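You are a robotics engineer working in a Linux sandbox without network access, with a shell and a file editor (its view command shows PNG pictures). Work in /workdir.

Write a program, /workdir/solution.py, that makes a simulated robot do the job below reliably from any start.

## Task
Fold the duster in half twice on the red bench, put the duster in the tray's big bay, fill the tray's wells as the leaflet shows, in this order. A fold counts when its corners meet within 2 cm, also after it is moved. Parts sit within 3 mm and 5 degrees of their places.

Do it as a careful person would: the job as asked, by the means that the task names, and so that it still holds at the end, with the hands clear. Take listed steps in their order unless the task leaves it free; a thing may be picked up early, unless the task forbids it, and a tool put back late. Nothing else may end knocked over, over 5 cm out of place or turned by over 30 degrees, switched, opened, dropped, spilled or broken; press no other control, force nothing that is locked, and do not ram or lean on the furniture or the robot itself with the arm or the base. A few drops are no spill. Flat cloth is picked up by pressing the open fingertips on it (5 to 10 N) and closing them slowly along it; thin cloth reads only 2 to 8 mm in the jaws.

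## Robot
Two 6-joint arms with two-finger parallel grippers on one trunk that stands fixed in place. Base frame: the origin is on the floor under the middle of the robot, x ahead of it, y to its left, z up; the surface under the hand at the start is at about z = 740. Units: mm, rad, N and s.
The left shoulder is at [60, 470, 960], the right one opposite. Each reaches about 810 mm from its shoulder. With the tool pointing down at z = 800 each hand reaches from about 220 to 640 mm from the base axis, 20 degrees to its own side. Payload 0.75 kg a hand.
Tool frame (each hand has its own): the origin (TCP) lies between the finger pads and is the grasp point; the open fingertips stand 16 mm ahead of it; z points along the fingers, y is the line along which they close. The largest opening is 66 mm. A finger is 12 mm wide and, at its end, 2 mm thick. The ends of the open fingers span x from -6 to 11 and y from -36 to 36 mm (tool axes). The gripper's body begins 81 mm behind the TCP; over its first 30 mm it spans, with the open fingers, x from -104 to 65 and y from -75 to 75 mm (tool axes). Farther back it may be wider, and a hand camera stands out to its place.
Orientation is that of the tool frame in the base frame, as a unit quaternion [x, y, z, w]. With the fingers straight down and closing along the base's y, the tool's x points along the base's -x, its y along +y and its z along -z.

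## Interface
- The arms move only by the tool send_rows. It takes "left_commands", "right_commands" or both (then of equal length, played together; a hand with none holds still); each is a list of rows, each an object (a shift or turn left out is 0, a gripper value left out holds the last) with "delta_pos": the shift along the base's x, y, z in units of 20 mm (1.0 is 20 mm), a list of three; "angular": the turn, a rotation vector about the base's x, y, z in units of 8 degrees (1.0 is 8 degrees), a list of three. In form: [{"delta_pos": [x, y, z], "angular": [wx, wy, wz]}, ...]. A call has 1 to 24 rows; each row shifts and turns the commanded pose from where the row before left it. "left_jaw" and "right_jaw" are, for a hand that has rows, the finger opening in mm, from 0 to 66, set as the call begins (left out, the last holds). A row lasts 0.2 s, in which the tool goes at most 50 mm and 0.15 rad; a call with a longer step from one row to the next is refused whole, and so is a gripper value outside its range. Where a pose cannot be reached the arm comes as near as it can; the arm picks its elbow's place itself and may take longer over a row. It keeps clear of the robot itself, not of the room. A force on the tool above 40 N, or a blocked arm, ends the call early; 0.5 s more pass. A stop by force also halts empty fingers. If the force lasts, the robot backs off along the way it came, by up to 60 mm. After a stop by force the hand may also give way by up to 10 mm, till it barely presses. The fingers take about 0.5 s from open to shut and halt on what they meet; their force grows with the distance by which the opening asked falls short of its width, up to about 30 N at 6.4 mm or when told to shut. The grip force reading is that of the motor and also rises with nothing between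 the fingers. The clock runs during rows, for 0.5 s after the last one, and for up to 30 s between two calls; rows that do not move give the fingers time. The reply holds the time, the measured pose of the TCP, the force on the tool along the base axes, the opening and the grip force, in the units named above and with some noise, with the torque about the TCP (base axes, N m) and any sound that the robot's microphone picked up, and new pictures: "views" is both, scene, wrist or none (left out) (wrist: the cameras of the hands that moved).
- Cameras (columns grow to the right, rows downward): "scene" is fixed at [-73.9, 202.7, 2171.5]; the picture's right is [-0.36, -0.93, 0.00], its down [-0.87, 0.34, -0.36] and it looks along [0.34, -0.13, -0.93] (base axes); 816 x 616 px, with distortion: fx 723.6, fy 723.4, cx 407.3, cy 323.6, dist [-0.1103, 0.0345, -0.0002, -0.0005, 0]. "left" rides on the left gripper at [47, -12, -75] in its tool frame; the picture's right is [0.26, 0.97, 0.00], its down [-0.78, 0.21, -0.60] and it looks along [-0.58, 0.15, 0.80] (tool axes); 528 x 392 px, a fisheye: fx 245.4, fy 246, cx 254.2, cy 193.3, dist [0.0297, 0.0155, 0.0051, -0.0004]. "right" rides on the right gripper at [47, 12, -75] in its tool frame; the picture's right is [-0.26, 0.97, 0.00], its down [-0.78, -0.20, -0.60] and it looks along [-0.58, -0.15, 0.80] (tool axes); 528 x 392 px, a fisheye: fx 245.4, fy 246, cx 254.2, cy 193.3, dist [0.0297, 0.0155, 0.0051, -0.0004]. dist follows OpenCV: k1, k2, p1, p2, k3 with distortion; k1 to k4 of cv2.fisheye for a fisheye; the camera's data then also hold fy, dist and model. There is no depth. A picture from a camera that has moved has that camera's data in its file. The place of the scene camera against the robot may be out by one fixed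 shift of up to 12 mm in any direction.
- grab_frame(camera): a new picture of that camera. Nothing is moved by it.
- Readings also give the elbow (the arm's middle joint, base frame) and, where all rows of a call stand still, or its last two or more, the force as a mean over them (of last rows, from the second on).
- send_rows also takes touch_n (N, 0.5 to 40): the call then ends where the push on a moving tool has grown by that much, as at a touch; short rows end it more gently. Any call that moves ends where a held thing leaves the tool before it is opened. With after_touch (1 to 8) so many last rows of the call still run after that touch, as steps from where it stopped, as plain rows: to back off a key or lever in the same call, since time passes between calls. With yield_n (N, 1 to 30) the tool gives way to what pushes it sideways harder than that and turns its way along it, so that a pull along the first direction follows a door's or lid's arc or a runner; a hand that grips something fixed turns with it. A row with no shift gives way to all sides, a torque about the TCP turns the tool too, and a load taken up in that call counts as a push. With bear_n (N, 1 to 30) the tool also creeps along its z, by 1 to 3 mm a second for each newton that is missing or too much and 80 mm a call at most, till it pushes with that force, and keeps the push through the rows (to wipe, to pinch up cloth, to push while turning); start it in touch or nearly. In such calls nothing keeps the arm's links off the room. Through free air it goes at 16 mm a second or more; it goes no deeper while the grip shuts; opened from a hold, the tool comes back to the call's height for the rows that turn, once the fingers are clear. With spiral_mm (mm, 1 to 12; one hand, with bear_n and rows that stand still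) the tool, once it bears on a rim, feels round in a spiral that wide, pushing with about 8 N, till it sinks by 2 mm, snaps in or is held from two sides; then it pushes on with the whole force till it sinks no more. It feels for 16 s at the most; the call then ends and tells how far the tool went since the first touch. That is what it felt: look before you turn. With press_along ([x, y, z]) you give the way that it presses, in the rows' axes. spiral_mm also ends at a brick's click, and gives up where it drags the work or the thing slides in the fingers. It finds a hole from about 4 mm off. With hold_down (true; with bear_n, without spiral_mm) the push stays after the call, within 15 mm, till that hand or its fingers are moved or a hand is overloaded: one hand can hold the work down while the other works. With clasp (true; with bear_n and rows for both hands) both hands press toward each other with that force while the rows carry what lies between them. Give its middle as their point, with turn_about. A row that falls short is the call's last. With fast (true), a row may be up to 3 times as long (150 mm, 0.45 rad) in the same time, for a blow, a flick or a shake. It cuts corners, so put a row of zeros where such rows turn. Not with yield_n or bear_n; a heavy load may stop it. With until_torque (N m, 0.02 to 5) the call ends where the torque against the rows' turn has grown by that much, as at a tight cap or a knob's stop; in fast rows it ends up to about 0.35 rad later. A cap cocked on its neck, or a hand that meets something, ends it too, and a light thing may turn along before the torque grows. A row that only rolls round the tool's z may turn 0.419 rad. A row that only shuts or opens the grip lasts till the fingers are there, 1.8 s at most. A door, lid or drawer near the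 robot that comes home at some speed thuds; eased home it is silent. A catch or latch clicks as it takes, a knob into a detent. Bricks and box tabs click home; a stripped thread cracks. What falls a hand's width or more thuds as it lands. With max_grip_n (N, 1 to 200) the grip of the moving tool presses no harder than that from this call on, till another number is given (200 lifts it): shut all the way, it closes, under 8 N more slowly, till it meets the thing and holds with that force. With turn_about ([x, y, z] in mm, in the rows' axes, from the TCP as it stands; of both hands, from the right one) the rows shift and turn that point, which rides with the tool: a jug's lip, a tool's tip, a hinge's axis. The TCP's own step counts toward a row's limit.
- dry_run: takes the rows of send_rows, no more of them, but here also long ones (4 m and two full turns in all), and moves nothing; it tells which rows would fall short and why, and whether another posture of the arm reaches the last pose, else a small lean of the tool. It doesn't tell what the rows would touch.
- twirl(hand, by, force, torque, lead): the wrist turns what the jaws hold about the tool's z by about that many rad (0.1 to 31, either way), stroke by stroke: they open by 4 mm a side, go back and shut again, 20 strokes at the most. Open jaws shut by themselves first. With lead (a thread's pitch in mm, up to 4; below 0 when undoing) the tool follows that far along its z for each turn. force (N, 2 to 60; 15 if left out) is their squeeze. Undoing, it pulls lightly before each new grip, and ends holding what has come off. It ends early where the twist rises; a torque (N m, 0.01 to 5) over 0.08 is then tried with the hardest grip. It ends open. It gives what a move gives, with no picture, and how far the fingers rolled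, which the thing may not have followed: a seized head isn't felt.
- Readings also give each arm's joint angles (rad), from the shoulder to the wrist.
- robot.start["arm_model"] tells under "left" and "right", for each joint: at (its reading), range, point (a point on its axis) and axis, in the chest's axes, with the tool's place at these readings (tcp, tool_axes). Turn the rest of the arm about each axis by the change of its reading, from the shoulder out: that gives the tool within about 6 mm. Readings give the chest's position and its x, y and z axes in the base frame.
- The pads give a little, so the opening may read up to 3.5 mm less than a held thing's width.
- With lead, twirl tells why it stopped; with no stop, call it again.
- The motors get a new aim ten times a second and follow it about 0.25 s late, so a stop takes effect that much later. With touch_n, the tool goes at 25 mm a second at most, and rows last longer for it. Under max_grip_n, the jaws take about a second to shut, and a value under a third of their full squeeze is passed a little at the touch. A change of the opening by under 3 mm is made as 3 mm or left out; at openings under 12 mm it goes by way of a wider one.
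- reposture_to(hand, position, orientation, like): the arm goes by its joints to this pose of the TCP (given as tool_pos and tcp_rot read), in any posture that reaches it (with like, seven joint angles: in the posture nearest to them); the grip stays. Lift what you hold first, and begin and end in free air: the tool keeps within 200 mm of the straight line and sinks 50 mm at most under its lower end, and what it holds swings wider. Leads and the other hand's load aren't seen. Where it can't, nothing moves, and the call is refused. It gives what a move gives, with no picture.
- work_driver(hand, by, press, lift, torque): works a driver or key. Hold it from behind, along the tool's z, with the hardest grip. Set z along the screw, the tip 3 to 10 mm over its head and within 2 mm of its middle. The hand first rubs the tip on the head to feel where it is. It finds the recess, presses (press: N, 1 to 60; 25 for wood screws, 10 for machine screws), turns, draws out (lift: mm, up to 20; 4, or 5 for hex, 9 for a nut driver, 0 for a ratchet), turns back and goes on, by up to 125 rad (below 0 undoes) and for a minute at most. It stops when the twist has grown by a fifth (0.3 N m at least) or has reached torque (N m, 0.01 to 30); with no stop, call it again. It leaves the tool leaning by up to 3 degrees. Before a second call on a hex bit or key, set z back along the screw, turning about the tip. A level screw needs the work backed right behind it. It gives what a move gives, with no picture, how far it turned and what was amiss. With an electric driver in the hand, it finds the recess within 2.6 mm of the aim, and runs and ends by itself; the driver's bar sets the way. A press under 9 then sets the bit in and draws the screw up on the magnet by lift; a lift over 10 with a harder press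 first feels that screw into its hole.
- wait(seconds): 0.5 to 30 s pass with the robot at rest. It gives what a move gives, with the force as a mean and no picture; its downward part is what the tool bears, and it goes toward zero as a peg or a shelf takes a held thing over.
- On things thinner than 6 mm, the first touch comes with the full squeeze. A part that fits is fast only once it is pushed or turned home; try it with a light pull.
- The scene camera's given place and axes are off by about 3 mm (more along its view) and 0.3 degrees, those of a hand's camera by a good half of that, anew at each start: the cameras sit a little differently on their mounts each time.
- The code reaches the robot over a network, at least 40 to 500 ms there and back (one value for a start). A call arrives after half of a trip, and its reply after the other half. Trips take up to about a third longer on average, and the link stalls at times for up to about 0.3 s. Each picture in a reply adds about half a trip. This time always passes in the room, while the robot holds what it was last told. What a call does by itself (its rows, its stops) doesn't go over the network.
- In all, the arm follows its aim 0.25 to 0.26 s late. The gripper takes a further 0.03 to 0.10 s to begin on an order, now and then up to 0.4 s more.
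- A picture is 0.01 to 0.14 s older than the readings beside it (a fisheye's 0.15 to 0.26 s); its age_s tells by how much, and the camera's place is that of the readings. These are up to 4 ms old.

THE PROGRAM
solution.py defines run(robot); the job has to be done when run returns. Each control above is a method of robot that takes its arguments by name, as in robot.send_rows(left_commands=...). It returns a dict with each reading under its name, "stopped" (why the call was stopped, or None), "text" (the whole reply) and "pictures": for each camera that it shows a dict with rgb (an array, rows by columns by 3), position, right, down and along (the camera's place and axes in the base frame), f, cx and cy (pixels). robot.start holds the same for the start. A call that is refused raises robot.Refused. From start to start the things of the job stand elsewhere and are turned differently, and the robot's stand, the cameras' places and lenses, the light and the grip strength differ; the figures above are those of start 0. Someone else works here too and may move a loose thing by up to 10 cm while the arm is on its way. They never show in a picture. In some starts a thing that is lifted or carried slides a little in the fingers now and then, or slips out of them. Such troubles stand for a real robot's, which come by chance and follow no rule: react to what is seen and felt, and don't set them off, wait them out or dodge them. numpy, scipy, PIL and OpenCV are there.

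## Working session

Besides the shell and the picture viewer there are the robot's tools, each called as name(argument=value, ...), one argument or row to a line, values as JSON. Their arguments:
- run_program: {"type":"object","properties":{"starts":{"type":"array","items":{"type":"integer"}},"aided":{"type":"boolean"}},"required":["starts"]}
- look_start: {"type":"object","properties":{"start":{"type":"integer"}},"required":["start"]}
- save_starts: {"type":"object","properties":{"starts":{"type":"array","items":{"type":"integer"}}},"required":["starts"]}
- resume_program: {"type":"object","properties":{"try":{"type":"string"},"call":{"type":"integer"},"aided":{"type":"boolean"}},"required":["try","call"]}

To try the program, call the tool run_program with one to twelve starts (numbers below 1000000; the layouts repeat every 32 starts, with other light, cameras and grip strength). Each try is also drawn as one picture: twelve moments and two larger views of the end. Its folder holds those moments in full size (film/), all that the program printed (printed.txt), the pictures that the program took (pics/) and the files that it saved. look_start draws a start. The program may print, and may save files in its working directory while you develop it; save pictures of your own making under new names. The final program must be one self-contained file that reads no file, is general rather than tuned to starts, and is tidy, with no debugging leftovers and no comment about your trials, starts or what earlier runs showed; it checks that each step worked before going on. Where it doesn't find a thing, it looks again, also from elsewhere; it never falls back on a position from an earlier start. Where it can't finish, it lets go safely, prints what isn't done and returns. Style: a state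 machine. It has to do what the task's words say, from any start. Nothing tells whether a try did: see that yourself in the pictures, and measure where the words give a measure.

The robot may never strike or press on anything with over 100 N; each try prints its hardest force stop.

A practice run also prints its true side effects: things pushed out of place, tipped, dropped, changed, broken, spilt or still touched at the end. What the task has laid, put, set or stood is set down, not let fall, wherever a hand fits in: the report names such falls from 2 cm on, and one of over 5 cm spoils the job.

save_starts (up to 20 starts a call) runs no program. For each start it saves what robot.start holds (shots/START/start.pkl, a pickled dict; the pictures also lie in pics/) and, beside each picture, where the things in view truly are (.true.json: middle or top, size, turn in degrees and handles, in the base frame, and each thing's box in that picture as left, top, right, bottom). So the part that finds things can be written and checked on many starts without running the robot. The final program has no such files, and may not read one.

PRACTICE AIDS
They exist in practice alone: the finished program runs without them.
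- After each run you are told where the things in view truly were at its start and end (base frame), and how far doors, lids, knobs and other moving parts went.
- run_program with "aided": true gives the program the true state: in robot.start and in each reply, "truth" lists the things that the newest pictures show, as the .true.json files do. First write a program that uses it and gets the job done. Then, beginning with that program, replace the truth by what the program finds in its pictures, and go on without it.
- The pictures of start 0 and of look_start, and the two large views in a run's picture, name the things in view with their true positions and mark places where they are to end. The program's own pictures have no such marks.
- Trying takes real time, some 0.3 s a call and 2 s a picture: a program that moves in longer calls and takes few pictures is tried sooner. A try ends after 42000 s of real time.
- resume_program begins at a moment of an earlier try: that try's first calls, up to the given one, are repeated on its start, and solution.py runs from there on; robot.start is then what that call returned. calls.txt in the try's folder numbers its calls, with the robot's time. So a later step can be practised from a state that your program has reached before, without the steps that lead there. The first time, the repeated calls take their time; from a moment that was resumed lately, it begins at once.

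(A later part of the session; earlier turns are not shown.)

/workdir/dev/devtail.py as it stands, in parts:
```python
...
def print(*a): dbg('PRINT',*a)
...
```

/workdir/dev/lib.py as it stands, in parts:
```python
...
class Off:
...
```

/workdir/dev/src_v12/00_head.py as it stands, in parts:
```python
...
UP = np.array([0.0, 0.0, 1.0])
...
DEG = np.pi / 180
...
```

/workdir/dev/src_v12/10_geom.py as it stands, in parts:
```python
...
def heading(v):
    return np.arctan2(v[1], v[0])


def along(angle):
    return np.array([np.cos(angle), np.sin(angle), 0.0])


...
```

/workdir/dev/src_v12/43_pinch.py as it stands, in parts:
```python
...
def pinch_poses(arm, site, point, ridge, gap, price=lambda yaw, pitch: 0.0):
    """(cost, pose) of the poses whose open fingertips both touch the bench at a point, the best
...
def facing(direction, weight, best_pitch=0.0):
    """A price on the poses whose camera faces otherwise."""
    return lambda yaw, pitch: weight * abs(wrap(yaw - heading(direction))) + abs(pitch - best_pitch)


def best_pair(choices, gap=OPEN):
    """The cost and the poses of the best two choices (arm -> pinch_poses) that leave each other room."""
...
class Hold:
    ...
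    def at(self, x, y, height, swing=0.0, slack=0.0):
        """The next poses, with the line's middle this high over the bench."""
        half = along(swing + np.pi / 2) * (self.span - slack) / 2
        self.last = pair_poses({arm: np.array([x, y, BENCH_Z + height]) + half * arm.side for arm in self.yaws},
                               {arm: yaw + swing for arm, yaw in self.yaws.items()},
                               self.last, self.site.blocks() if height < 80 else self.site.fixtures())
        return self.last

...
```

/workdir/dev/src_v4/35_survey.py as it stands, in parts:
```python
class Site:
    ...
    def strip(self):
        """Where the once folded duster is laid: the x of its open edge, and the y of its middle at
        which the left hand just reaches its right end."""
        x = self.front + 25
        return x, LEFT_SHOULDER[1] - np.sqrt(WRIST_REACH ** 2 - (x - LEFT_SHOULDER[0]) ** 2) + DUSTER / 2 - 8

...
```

```bash
cd /workdir/dev; cat > r33.py <<'E'
import sys,re,glob,json,numpy as np
num=lambda s:[float(x) for x in re.findall(r'-?\d+\.?\d*',s)]
for run in sys.argv[1:]:
  for d in sorted(glob.glob(f'/workdir/runs/{run}_start*')):
    row=None
    for l in open(d+'/log.txt'):
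        if l[0]!='[' or not l[1].isdigit(): continue
        t=l[l.index(']')+1:].strip()
        if t.startswith('see'):
            a=num(t)[:3]
            if row: print(*row,'->',a[0]);row=None
        if t.startswith('take side') and a[0]<.56 and a[1]<185 and a[2]>300: row=[run,d[-3:],l[:l.index(']')+1]];g=0
        if row and t.startswith('pinched'): row+=num(t)[:2]
        if row and t.startswith('pressed'): row+=[re.findall(r"'[lr]', -?\d+, \d+",t)]
        if row and t.startswith('go') and not g: g=1;row+=['lifted',*num(t)[::6]]
E
python3 r33.py 055 056 057 058 059 060; cat > t24.py <<'E'
from t19 import *
o=Off('060',194);o.at(688);rig,site=o.rig,o.site
for far in(143,132):
  for cx in(312,335,372):
    print(far,cx,end=': ')
    for cy in(-105,-85,-65,-50):
        s=''
        for rot in(-6,-3,0,3,6):
            ahead=along(rot*DEG);way=np.cross(UP,ahead);c=np.array([cx,cy,742.])
            pts={rig.left:c+ahead*34,rig.right:c+ahead*far}
            ch={a:pinch_poses(a,site,p+way*11,heading(way)+np.pi/2,42,facing(ahead,8)) for a,p in pts.items()}
            k,P=best_pair(ch,42);s+='%d'%min(k,9) if P else 'L' if not ch[rig.left] else 'R' if not ch[rig.right] else 'x'
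        print(cy,s,end='  ')
    print()
E
python3 t24.py
```

```text
055 100 [251] ["'l', -84, 0", "'r', 96, 0"] 1.7 2.7 lifted 1.7 2.7 -> 0.56
055 109 [662] ["'l', -86, 0", "'r', 93, 0"] 2.1 2.1 lifted 2.1 2.1 -> 0.89
056 113 [397] ["'l', -82, 0", "'r', 98, 7"] 1.9 2.2 lifted 1.9 2.2 -> 0.58
056 113 [491] ["'l', -98, 0", "'r', 82, 7"] 1.9 2.5 lifted 1.9 2.5 -> 0.51
056 114 [225] ["'l', -85, 0", "'r', 95, 0"] 2.0 2.4 lifted 2.0 2.4 -> 0.54
056 118 [333] ["'l', -84, 0", "'r', 96, 7"] 1.9 1.7 lifted 1.9 1.7 -> 0.89
056 119 [150] ["'l', -78, 0", "'r', 90, 21"] 1.6 1.9 lifted 1.6 1.8 -> 0.47
057 127 [347] ["'l', -84, 0", "'r', 95, 0"] 1.8 1.4 lifted 1.8 1.4 -> 0.91
057 127 [441] ["'l', -91, 0", "'r', 89, 7"] 1.8 1.8 lifted 1.8 1.8 -> 0.9
058 168 [248] ["'l', -85, 0", "'r', 95, 7"] 1.9 1.9 lifted 1.9 1.9 -> 0.53
058 174 [645] ["'l', -90, 0", "'r', 90, 7"] 2.0 2.3 lifted 2.0 2.3 -> 0.87
058 175 [368] ["'l', -86, 0", "'r', 94, 7"] 3.9 2.1 lifted 3.9 2.1 -> 0.35
059 178 [720] ["'l', -87, 0", "'r', 93, 0"] 2.5 2.2 lifted 2.5 2.2 -> 0.57
059 179 [416] -> 0.52
059 179 [430] -> 0.52
059 179 [444] -> 0.52
059 180 [177] ["'l', -84, 0", "'r', 96, 0"] 1.8 1.8 lifted 1.8 1.8 -> 0.88
059 181 [528] ["'l', -83, 7", "'r', 97, 7"] 1.9 1.9 lifted 1.9 1.9 -> 0.86
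059 181 [625] ["'l', -90, 7", "'r', 91, 7"] 1.9 2.9 lifted 1.9 2.9 -> 0.5
059 181 [729] ["'l', -85, 0", "'r', 95, 7"] 2.4 1.9 lifted 2.4 1.9 -> 0.86
059 182 [508] ["'l', -91, 0", "'r', 89, 8"] 1.7 2.0 lifted 1.7 2.0 -> 0.47
059 188 [736] ["'l', -93, 0", "'r', 87, 7"] 2.6 1.6 lifted 2.6 1.6 -> 0.5
059 189 [272] ["'l', -91, 7", "'r', 89, 7"] 1.8 2.9 lifted 1.8 2.9 -> 0.53
059 189 [493] ["'l', -88, 0", "'r', 92, 7"] 1.8 1.4 lifted 1.8 1.4 -> 0.88
060 191 [342] ["'l', -90, 0", "'r', 90, 7"] 1.8 1.7 lifted 1.8 1.7 -> 0.87
060 191 [592] ["'l', -88, 7", "'r', 92, 7"] 1.9 2.0 lifted 1.9 2.0 -> 0.86
060 191 [669] ["'l', -96, 0", "'r', 84, 0"] 1.7 1.8 lifted 1.7 1.8 -> 0.85
060 194 [703] ["'l', -84, 0", "'r', 96, 0"] 1.9 1.9 lifted 1.9 1.9 -> 0.93
060 195 [773] ["'l', -83, 0", "'r', 97, 7"] 2.1 2.3 lifted 2.1 2.3 -> 0.46
060 198 [260] ["'l', -86, 0", "'r', 94, 0"] 1.7 2.2 lifted 1.7 2.2 -> 0.83
143 312: -105 12223  -85 01112  -65 10015  -50 0113x  
143 335: -105 22333  -85 11123  -65 11133  -50 11135  
143 372: -105 33355  -85 23357  -65 24xxx  -50 xxxxx  
132 312: -105 12223  -85 01112  -65 0011x  -50 0024x  
132 335: -105 22333  -85 11212  -65 01112  -50 11346  
132 372: -105 33355  -85 23588  -65 55999  -50 57xxx  
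```

```bash
cd /workdir; du -sh . ; du -sh runs/* 2>/dev/null | sort -h | tail -8; du -sh dev tmp shots 2>/dev/null; ls dev | head -150
```

```text
7.4G	.
180M	runs/060_start195
180M	runs/060_start200
197M	runs/061_start206
259M	runs/061_start203
269M	runs/061_start211
343M	runs/061_start208
367M	runs/061_start212
385M	runs/061_start209
17M	dev
206M	tmp
123M	shots
a1.py
a2.py
build.sh
cal.py
cl.py
common.py
cs.py
devtail.py
e1.py
e2.py
ed.py
exp1.py
exp10.py
exp11.py
exp12.py
exp13.py
exp14.py
exp15.py
exp16.py
exp17.py
exp18.py
exp19.py
exp2.py
exp20.py
exp21.py
exp22.py
exp23.py
exp24.py
exp25.py
exp26.py
exp27.py
exp28.py
exp29.py
exp3.py
exp30.py
exp31.py
exp32.py
exp33.py
exp34.py
exp35.py
exp36.py
exp37.py
exp4.py
exp5.py
exp6.py
exp7.py
exp8.py
exp9.py
fake.py
final_061.py
fing.py
fit.py
fit2.py
fit3.py
fr.py
g.npy
h1.py
j1.py
kin.py
lane.py
lf.py
lg.py
lib.py
lint.py
m1.py
mkcal.py
mkpeek.py
p1.py
p2.py
p3.py
p4.py
p5.py
p6.py
p7.py
p8.py
p9.py
poses.pkl
q1.py
q2.py
q3.py
q4.py
q5.py
q6.py
q7.py
q8.py
q9.py
r1.py
r10.py
r11.py
r12.py
r13.py
r14.py
r15.py
r16.py
r18.py
r19.py
r2.py
r20.py
r21.py
r22.py
r23.py
r24.py
r25.py
r26.py
r27.py
r28.py
r29.py
r3.py
r30.py
r31.py
r32.py
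r33.py
r4.py
r5.py
r8.py
r9.py
show.sh
sol.py
sp.py
src
src_v1
src_v10
src_v11
src_v12
src_v2
src_v3
src_v4
src_v5
src_v6
src_v7
src_v8
src_v9
st.py
t1.py
t10.py
t11.py
t12.py
t13.py
t14.py
t15.py
t16.py
t17.py
t18.py
t19.py
t2.py
t20.py
t21.py
t22.py
t23.py
t24.py
```

```bash
cd /workdir/dev; wc -l src/*.py; cat src/45_fold.py
```

```text
    48 src/00_head.py
   143 src/10_geom.py
   267 src/20_arm.py
    58 src/25_mask.py
   136 src/27_room.py
   251 src/30_world.py
   104 src/35_survey.py
   266 src/40_cloth.py
   246 src/43_pinch.py
   299 src/45_fold.py
   313 src/50_shapes.py
   344 src/55_parts.py
   336 src/60_job.py
  2811 total
# ---------------------------------------------------------------- spreading the duster

def lay_flat(hold):
    front, length = hold.site.front, DUSTER - 24
    end = hold.site.hem + length - 10
    hold.lift(DUSTER, max(front + 60, 360), hold.site.lane)
    hold.draw_on(length + 15, hold.site.lane, (front + 90, 150), (end - 60, 90), (end, 12))
    release(hold.rig, hold.rig.arms)


def take_side(rig, site, outline, attempt):
    """Pinch one ply at both ends of a straight side; None if the duster has none within reach.

    A side that is too short is stretched a little, which draws its pleats out.
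    """
    frame, plans = outline.frame(), []
    blunt = norm(outline.points - frame[:, None]).min(1)
    for i in (0, 1, 3) if outline.area > 0.55 * DUSTER ** 2 else (0,):
        ends = frame[[i, i - 3]]
        across, short = np.cross(unit(ends[0] - ends[1]), UP), DUSTER - 6 - norm(ends[0] - ends[1])
        fault = abs(short) / 25 + blunt[[i, i - 3]].max() / 20
        if fault > 3 or not outline.covers(np.linspace(*ends, 12)[1:-1] + across * 30).all():
            continue
        left, right = sorted(ends, key=lambda point: -point[1])
        inward = unit(right - left)
        edges = {arm: Edge(outline.crossing(point + across * 34, inward * arm.side, 45), inward * arm.side)
                 for arm, point in zip(rig.arms, (left, right))}
        if any(edge.point is None for edge in edges.values()):
            continue
        cost, poses = plan_edges(site, edges, 20, 0.5)
        plans.append((cost / 2 + fault - abs(across[0]) * (-1) ** attempt / 2, short, edges, poses))
    _, short, edges, poses = min(plans, key=lambda plan: plan[0], default=[None] * 4)
    if not poses or outline.area < 0.42 * DUSTER ** 2:
        return None
    dbg("take side", [plan[:2] for plan in plans], [edge.point for edge in edges.values()])
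    poses = find_edges(rig, site, edges, poses)
    pinch(rig, poses, EDGE_GAP)
    check_holding(poses)
    hold = Hold(rig, site)
    hold.span += np.clip(short, 0, 25) - sum(EDGE_GAP / 2 * abs(arm.axes[:, 1] @ edge.inward)
                                             for arm, edge in edges.items())
    return hold


def edge_spots(outline):
    """Places just inside the outline, a hand's width from a corner: (fault, point, inward)."""
    spots = []
    for corner, sign in itertools.product(outline.corners(), (1, -1)):
        run = outline.stretch(corner.index + sign * 75 - 15, corner.index + sign * 75 + 15)
        point, way = run.mean(0), unit(run[-1] - run[0])
        inward = np.cross(UP, way) * (1 if outline.covers(point + np.cross(UP, way) * 8)[0] else -1)
        bend = abs(unit(point - corner.point) @ inward) + (75 - norm(point - corner.point)) / 30
        spots.append((bend + abs(corner.angle - 85 * DEG), point + inward * 12, inward))
    return spots


def drag(rig, site, holder, step):
    """Move the one hand that holds the duster by this step, if it has reach and room for that."""
    pose = holder.eased(tip_of(holder) + step, yaw_of(holder.axes), most=80 * DEG, tip=TIP)
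    dbg("drag", np.array(step), pose is not None and room(pose, 10, site.blocks()))
    return pose and room(pose, 10, site.blocks()) > 10 and rig.move({holder: [pose]}, speed=80, rest=2)


def see_nearest_corner(rig, site, arm, middle):
    """The corner that the duster trails nearest to the robot, while the other hand holds it."""
    travel(rig, {arm: arm.gazing(middle + [-10, arm.side * 150, 210], middle, below=5 * DEG)},
           jaws={arm: OPEN})
    outline = Outline([rig.look(arm), rig.overview()], site)
    short = max(site.front + 45, 300) - outline.points[:, 0].min()
    if short > 0 and drag(rig, site, rig.other(arm), np.array([0.6, 0, 0.9]) * (short + 15)):
        outline = Outline([rig.look(arm), rig.overview()], site)
    keep("outline", outline)
    corner = min(filter(outline.is_free, outline.corners(150 * DEG)),
                 key=lambda corner: corner.point[0], default=None)
    if corner is None or corner.point[0] > tip_of(rig.other(arm))[0] - 40:
        raise Trouble("the duster trails no corner")
    dbg("nearest corner", corner.point, corner.angle / DEG)
    return corner


def pinch_nearest_corner(rig, site, arm, middle):
    """Pinch the nearest corner, the other hand making way or bringing it nearer if need be.
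    Gives the hand's heading less that of the corner's diagonal."""
    holder = rig.other(arm)
    for attempt in range(3):
        corner = see_nearest_corner(rig, site, arm, middle)
        choices = corner_poses(arm, site, corner)
        pose = next((pose for _, pose in choices
                     if all(apart({arm: shifted(pose, UP * rise), holder: holder.aim}, OPEN) > HANDS_APART
                            for rise in (0, 50, 100))), None)
        if pose:
            seen = pinch_corner(rig, site, arm, corner, pose)
            if holds_cloth(arm):
                return wrap(yaw_of(pose[1]) - heading(seen.inward))
            continue
        aside = (holder if choices else arm).side * 90
        steps = [np.array([30, aside, BENCH_Z + height - tip_of(holder)[2]]) for height in (85, 140)]
        if attempt == 2 or not any(drag(rig, site, holder, step) for step in steps):
            break
    raise Trouble(f"the {arm.name} hand can't get hold of the duster's corner")


def pinch_heap(rig, site, outline, attempt):
    """Pinch a heaped duster beside one of its corners; a tight bundle, whose sides are creases,
    by its top ply. Gives the arm that did it."""
    width, length = outline.box()
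    if (length < 0.8 * DUSTER or attempt and width < 0.55 * DUSTER) and attempt % 4 < 3:
        corners = sorted(outline.corners(), key=lambda corner: corner.point @ [3, -1, 0])
        spots = [(0, corner.point + corner.inward * 42 + corner.sides[attempt % 2] * 45, corner.inward)
                 for corner in corners]
        gap, skipped = 30 + 6 * (attempt % 4), attempt // 4
    else:
        spots = sorted(edge_spots(outline), key=lambda spot: spot[0] + (spot[1][1] - site.lane) / 400)
        gap, skipped = 40, attempt % 3
    for _, point, inward in spots[skipped:] + spots + [(0, outline.middle, along(0))]:
        for arm in sorted(rig.arms, key=lambda arm: arm.side * (site.lane + 40 - point[1])):
            for _, pose in pinch_poses(arm, site, point, heading(inward), gap):
                dbg("first grip", arm.name, point, gap)
                hover(rig, site, {arm: pose})
                pinch(rig, {arm: pose}, gap)
                check_holding([arm])
                return arm
    raise Trouble("the duster lies out of reach")


def shake_out(rig, site, outline, attempt):
    """Take a heaped duster by two neighbouring corners.

    Hung from a point beside one corner, it trails the opposite corner. Stretched between these
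    two it falls in a lopsided fold that bares a third corner, next to the second.
    """
    front, y = site.front, site.lane
    first = pinch_heap(rig, site, outline, attempt)
    second, start = rig.other(first), (outline.middle + tip_of(first)) / 2
    lane = first.side * 30 + y * 0.7
    places = UP * BENCH_Z + [(min(start[0], 480), start[1], 240), (front + 60, lane, 420), (front - 50, lane, 420),
                             (front - 25, lane, 230), (front + 120, lane, 170),
                             (max(front, 270) + 315, lane + first.side * 40, 140)]
    for yaw in yaw_of(first.axes) * np.array([1, 0.75, 0.5]):
        route = [first.eased(place, yaw, most=80 * DEG, tip=TIP) for place in places]
        if all(route):
            break
    if not all(route) or not rig.move({first: route}, speed=110):
        raise Trouble("the duster could not be lifted")
    check_holding([first])
    twists = {second: pinch_nearest_corner(rig, site, second, np.array([front + 130, lane, CLOTH_Z]))}
    hold = Hold(rig, site, min(norm(tip_of(first) - tip_of(second)) + 25, 350),
                {first: yaw, second: -second.side * np.pi / 2})
    hold.lift(245, max(front + 60, 360), y + 15)
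    hold.draw_on(245, y + 15, (front + 90, 80), (max(front + 50, 330) + 203, 50))
    release(rig, [first])
    twists[first] = pinch_nearest_corner(rig, site, first, np.array([front + 110, y, CLOTH_Z]))
    yaws = {arm: twists[arm] - arm.side * np.pi / 4 for arm in rig.arms}
    gathered = sum(CORNER_GAP * (CORNER_DEPTH / np.sqrt(2) + abs(np.cos(yaw)) / 2) for yaw in yaws.values())
    dbg("spans", DUSTER - 10 - gathered, norm(hold.line()))
    return Hold(rig, site, min(DUSTER - 10 - gathered, norm(hold.line()) + 15), yaws)


# ---------------------------------------------------------------- folding the duster

HEM_MARGIN, END_MARGIN = 36.0, 34.0     # from a corner to the hand that holds it
END_SAG = 2.5           # how much of its margin a held end loses by hanging in a curve
HEM_SHORT = 22.0        # how far short of the trailing hem the hands let go of the held one
STAGGER = 2.0           # of the first fold's plies, against what the second fold makes them slide
# The ways of the held edge, as (distance from the trailing edge, height). Their tops set the crease.
FIRST_ARC = ((138, 140), (160, 116), (98, 98), (58, 60))
SECOND_ARC = ((135, 133), (160, 130), (117, 100), (78, 60))
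WIPE_GAP = 24.0
WIPE_LINES = (115, 27)  # from the near edge
LET_GO_HEIGHT = 11.0


def hem_poses(rig, site, points, inward, gap, bite, facings):
    """Poses that shut across a hem at these points (arm -> point), the cameras facing given ways."""
    ridge = heading(inward) + np.pi / 2
    _, poses = best_pair({arm: pinch_poses(arm, site, point + inward * (bite - gap / 2), ridge, gap,
                                           facing(facings[arm], 8)) for arm, point in points.items()}, gap)
    return find_edges(rig, site, {arm: Edge(point, inward) for arm, point in points.items()}, poses)


def drop_hem(hold):
    """Open the jaws a little above the cloth, which lets what they had gathered unfold."""
    hold.rig.grip(dict.fromkeys(hold.last, 50), rows=5)
    hold.rig.move({arm: [aloft(arm, shifted(pose, UP * 40), 0)] for arm, pose in hold.last.items()}, speed=60)


def fold_once(rig, site, corners):
    """Hang the spread duster from its near hem, draw its lower half onto the bench and lay the
    held hem over the trailing one."""
    (_, way, ahead), length, y = edge_axes(corners), DUSTER - HEM_BITE, site.strip_y
    points = {arm: corner.point - way * arm.side * HEM_MARGIN for arm, corner in corners.items()}
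    keep("rec", "before", dict(margin=HEM_MARGIN))
    pinch(rig, hem_poses(rig, site, points, ahead, HEM_GAP, HEM_BITE, {arm: -way * arm.side for arm in points}),
          HEM_GAP)
    check_holding(rig.arms)
    hold = Hold(rig, site, DUSTER - 2 * HEM_MARGIN - 5)
    hold.lift(length, max(site.front + 60, hold.middle()[0]), y)
    hold.draw_on(length, y, (site.front + 90, 150), (site.hem + length - 40, 100))
    middle, way, ahead = np.array([site.hem + 10, y, CLOTH_Z]), along(np.pi / 2), along(0)

    def over(short, height):
        return hold.at(*(middle + ahead * short + way * STAGGER)[:2], height, heading(ahead))

    for arc in (FIRST_ARC[1:], FIRST_ARC):
        hold.go(*(over(*step) for step in arc), speed=80, rest=2)
        ends = {arm: CloseLook(rig.look(arm), site, middle + way * arm.side * DUSTER / 2,
                               np.array([ahead, -way * arm.side])) for arm in rig.arms}
        keep("rec", "over", dict(ends=np.array([e.point for e in ends.values()]), blunt=np.array([min(e.blunt, 99) for e in ends.values()])))
        middle, way, ahead = edge_axes(ends)
        if not is_flat_hem(ends, 22):
            hold.go(hold.at(site.hem + length - 40, y, 90), hold.at(site.hem + length, y, 12))
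            release(rig, rig.arms)
            raise Trouble("the duster's trailing hem did not lie flat")
    for _ in range(2):
        hold.go(over(HEM_SHORT, 30), speed=60, rest=2)
    drop_hem(hold)
    keep("rec", "laid", dict(h=30, x=[rig.look(a) and 0 for a in rig.arms]))


def fold_again(rig, site, corners):
    """Lift the once folded duster's right end, draw its left end into the reach of both hands
    and lay the one on the other."""
    (_, way, ahead), corner = edge_axes(corners), corners[rig.right].point
    points = {rig.left: corner + ahead * END_MARGIN, rig.right: corner + ahead * (DUSTER / 2 - 14)}
    keep("rec", "strip", dict(margin=END_MARGIN))
    scoop(rig, hem_poses(rig, site, points, way, SCOOP_GAP, SCOOP_BITE, dict.fromkeys(points, ahead)), way)
    check_holding(rig.arms)
    if rig.left.gap > LOOSE_GAP + 0.3:
        raise Trouble("the left hand does not hold both plies fast")
    hold = Hold(rig, site, norm(points[rig.left] - points[rig.right]) - 2)
    tail = corner + way * min(146, site.strip_y - 10 - corner[1]) + ahead * max(324 - corner[0], 0)

    def over(short, height):
        spot = tail + ahead * (END_MARGIN - END_SAG + hold.span / 2) - way * short
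        return hold.at(*spot[:2], height, heading(way))

    for arc in (((134, 80), (187, 160), *SECOND_ARC[1:]), SECOND_ARC):
        hold.go(*(over(*step) for step in arc), speed=80, rest=2)
        seen = CloseLook(rig.look(rig.left), site, tail, np.array([ahead, -way]))
        tail, ahead = seen.point, unit(ahead + 2 * seen.side())
        way = np.cross(UP, ahead)
        keep("rec", "over", dict(ends=seen.point, blunt=np.array([seen.blunt]), gaps=[a.gap for a in rig.arms], a=round(heading(ahead) / DEG)))
    keep("rec", "again", dict(ends=tail))
    lay_end(hold, over, way)
    keep("rec", "laid", dict(h=LET_GO_HEIGHT, x=rig.look(rig.left) and 0))


def lay_end(hold, over, way):
    """Bring the held end low and draw the loosened jaws off it, which unrolls what they gathered."""
    rig = hold.rig
    beyond = over(-12, LET_GO_HEIGHT)
    for short, rise in ((22, 9), (14, 0)):
        hold.go(both_shifted(beyond, UP * rise - way * (SCOOP_BITE + short)), speed=60, rest=2)
    keep("rec", "down2", dict(tips=np.array([tip_of(a) for a in rig.arms]), x=rig.look(rig.left) and 0))
    rig.grip(dict.fromkeys(rig.arms, 18), rows=4)
    rig.move({arm: [pose, aloft(arm, shifted(pose, UP * 50), 0)] for arm, pose in beyond.items()}, speed=50)


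def smooth(rig, site, end, way):
    """Stroke the duster flat, this way toward a point of its left or right edge, while the other
    hand holds it down; nothing is done where the hands have no room for that."""
    arm, holder = sorted(rig.arms, key=lambda arm: -arm.side * way[1])
    stroke, back = way * 88, heading(-way)
    _, poses = best_pair({
        arm: [(cost, pose) for cost, pose in pinch_poses(arm, site, end - way * 68, back, WIPE_GAP,
                                                         facing(way, 3, -28 * DEG))
              if room(shifted(pose, stroke), WIPE_GAP, site.blocks()) > 5],
        holder: pinch_poses(holder, site, end - way * 139, back, 14, facing(-way, 3, -21 * DEG))}, WIPE_GAP)
    if not poses:
        return
    travel(rig, {arm: shifted(poses[arm], UP * 45 + way * 40), holder: shifted(poses[holder], UP * 30)},
           jaws={arm: WIPE_GAP, holder: 14})
    press(rig, {holder: shifted(poses[holder], UP * 2)})
    rig.move({arm: [shifted(poses[arm], UP * 24)]})
    rig.move({arm: [shifted(poses[arm], step) for step in (UP, stroke + UP, stroke + UP * 55)]}, speed=50)
    rig.move({holder: [shifted(poses[holder], UP * 50)]}, speed=80)


def stow(rig, site, corner):
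    """Scoop up the folded duster's closed corner and draw it over the tray's rim into the big bay."""
    arm, way, ridge = rig.right, along(site.tray[2] - np.pi / 4), heading(corner.inward) - np.pi / 2
    choices = pinch_poses(arm, site, corner.point + corner.inward * (STOW_BITE - SCOOP_GAP / 2), ridge, SCOOP_GAP,
                          facing(along(ridge), 8))
    if not choices:
        raise Trouble("the right hand can't get at the folded duster")
    pose = choices[0][1]
    seen = hover(rig, site, {arm: pose})[arm].corner_near(corner.point, corner.inward, 30) or corner
    scoop(rig, {arm: shifted(pose, at_height(seen.point - corner.point, 0))}, corner.inward)
    check_holding([arm])
    keep("rec", "Xs", dict(v=1, g=arm.gap))
    yaw = heading(-way) + wrap(yaw_of(pose[1]) - heading(corner.inward))
    end = site.on_tray(*BIG_BAY[:2], TRAY_FLOOR_Z) + way * (110 - STOW_BITE)
    places = [end - way * back + UP * height for back, height in ((280, 55), (200, 62), (120, 62), (50, 45), (0, 14))
              if back < max((end - tip_of(arm)) @ way - 20, 60)]
    route = [arm.eased(place, yaw, tip=TIP) for place in (tip_of(arm) + UP * 10, *places)]
    if not route[-1] or not rig.move({arm: list(filter(None, route))}, speed=60):
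        raise Trouble("the duster could not be drawn into the tray")
    check_holding([arm])
    release(rig, [arm])
```

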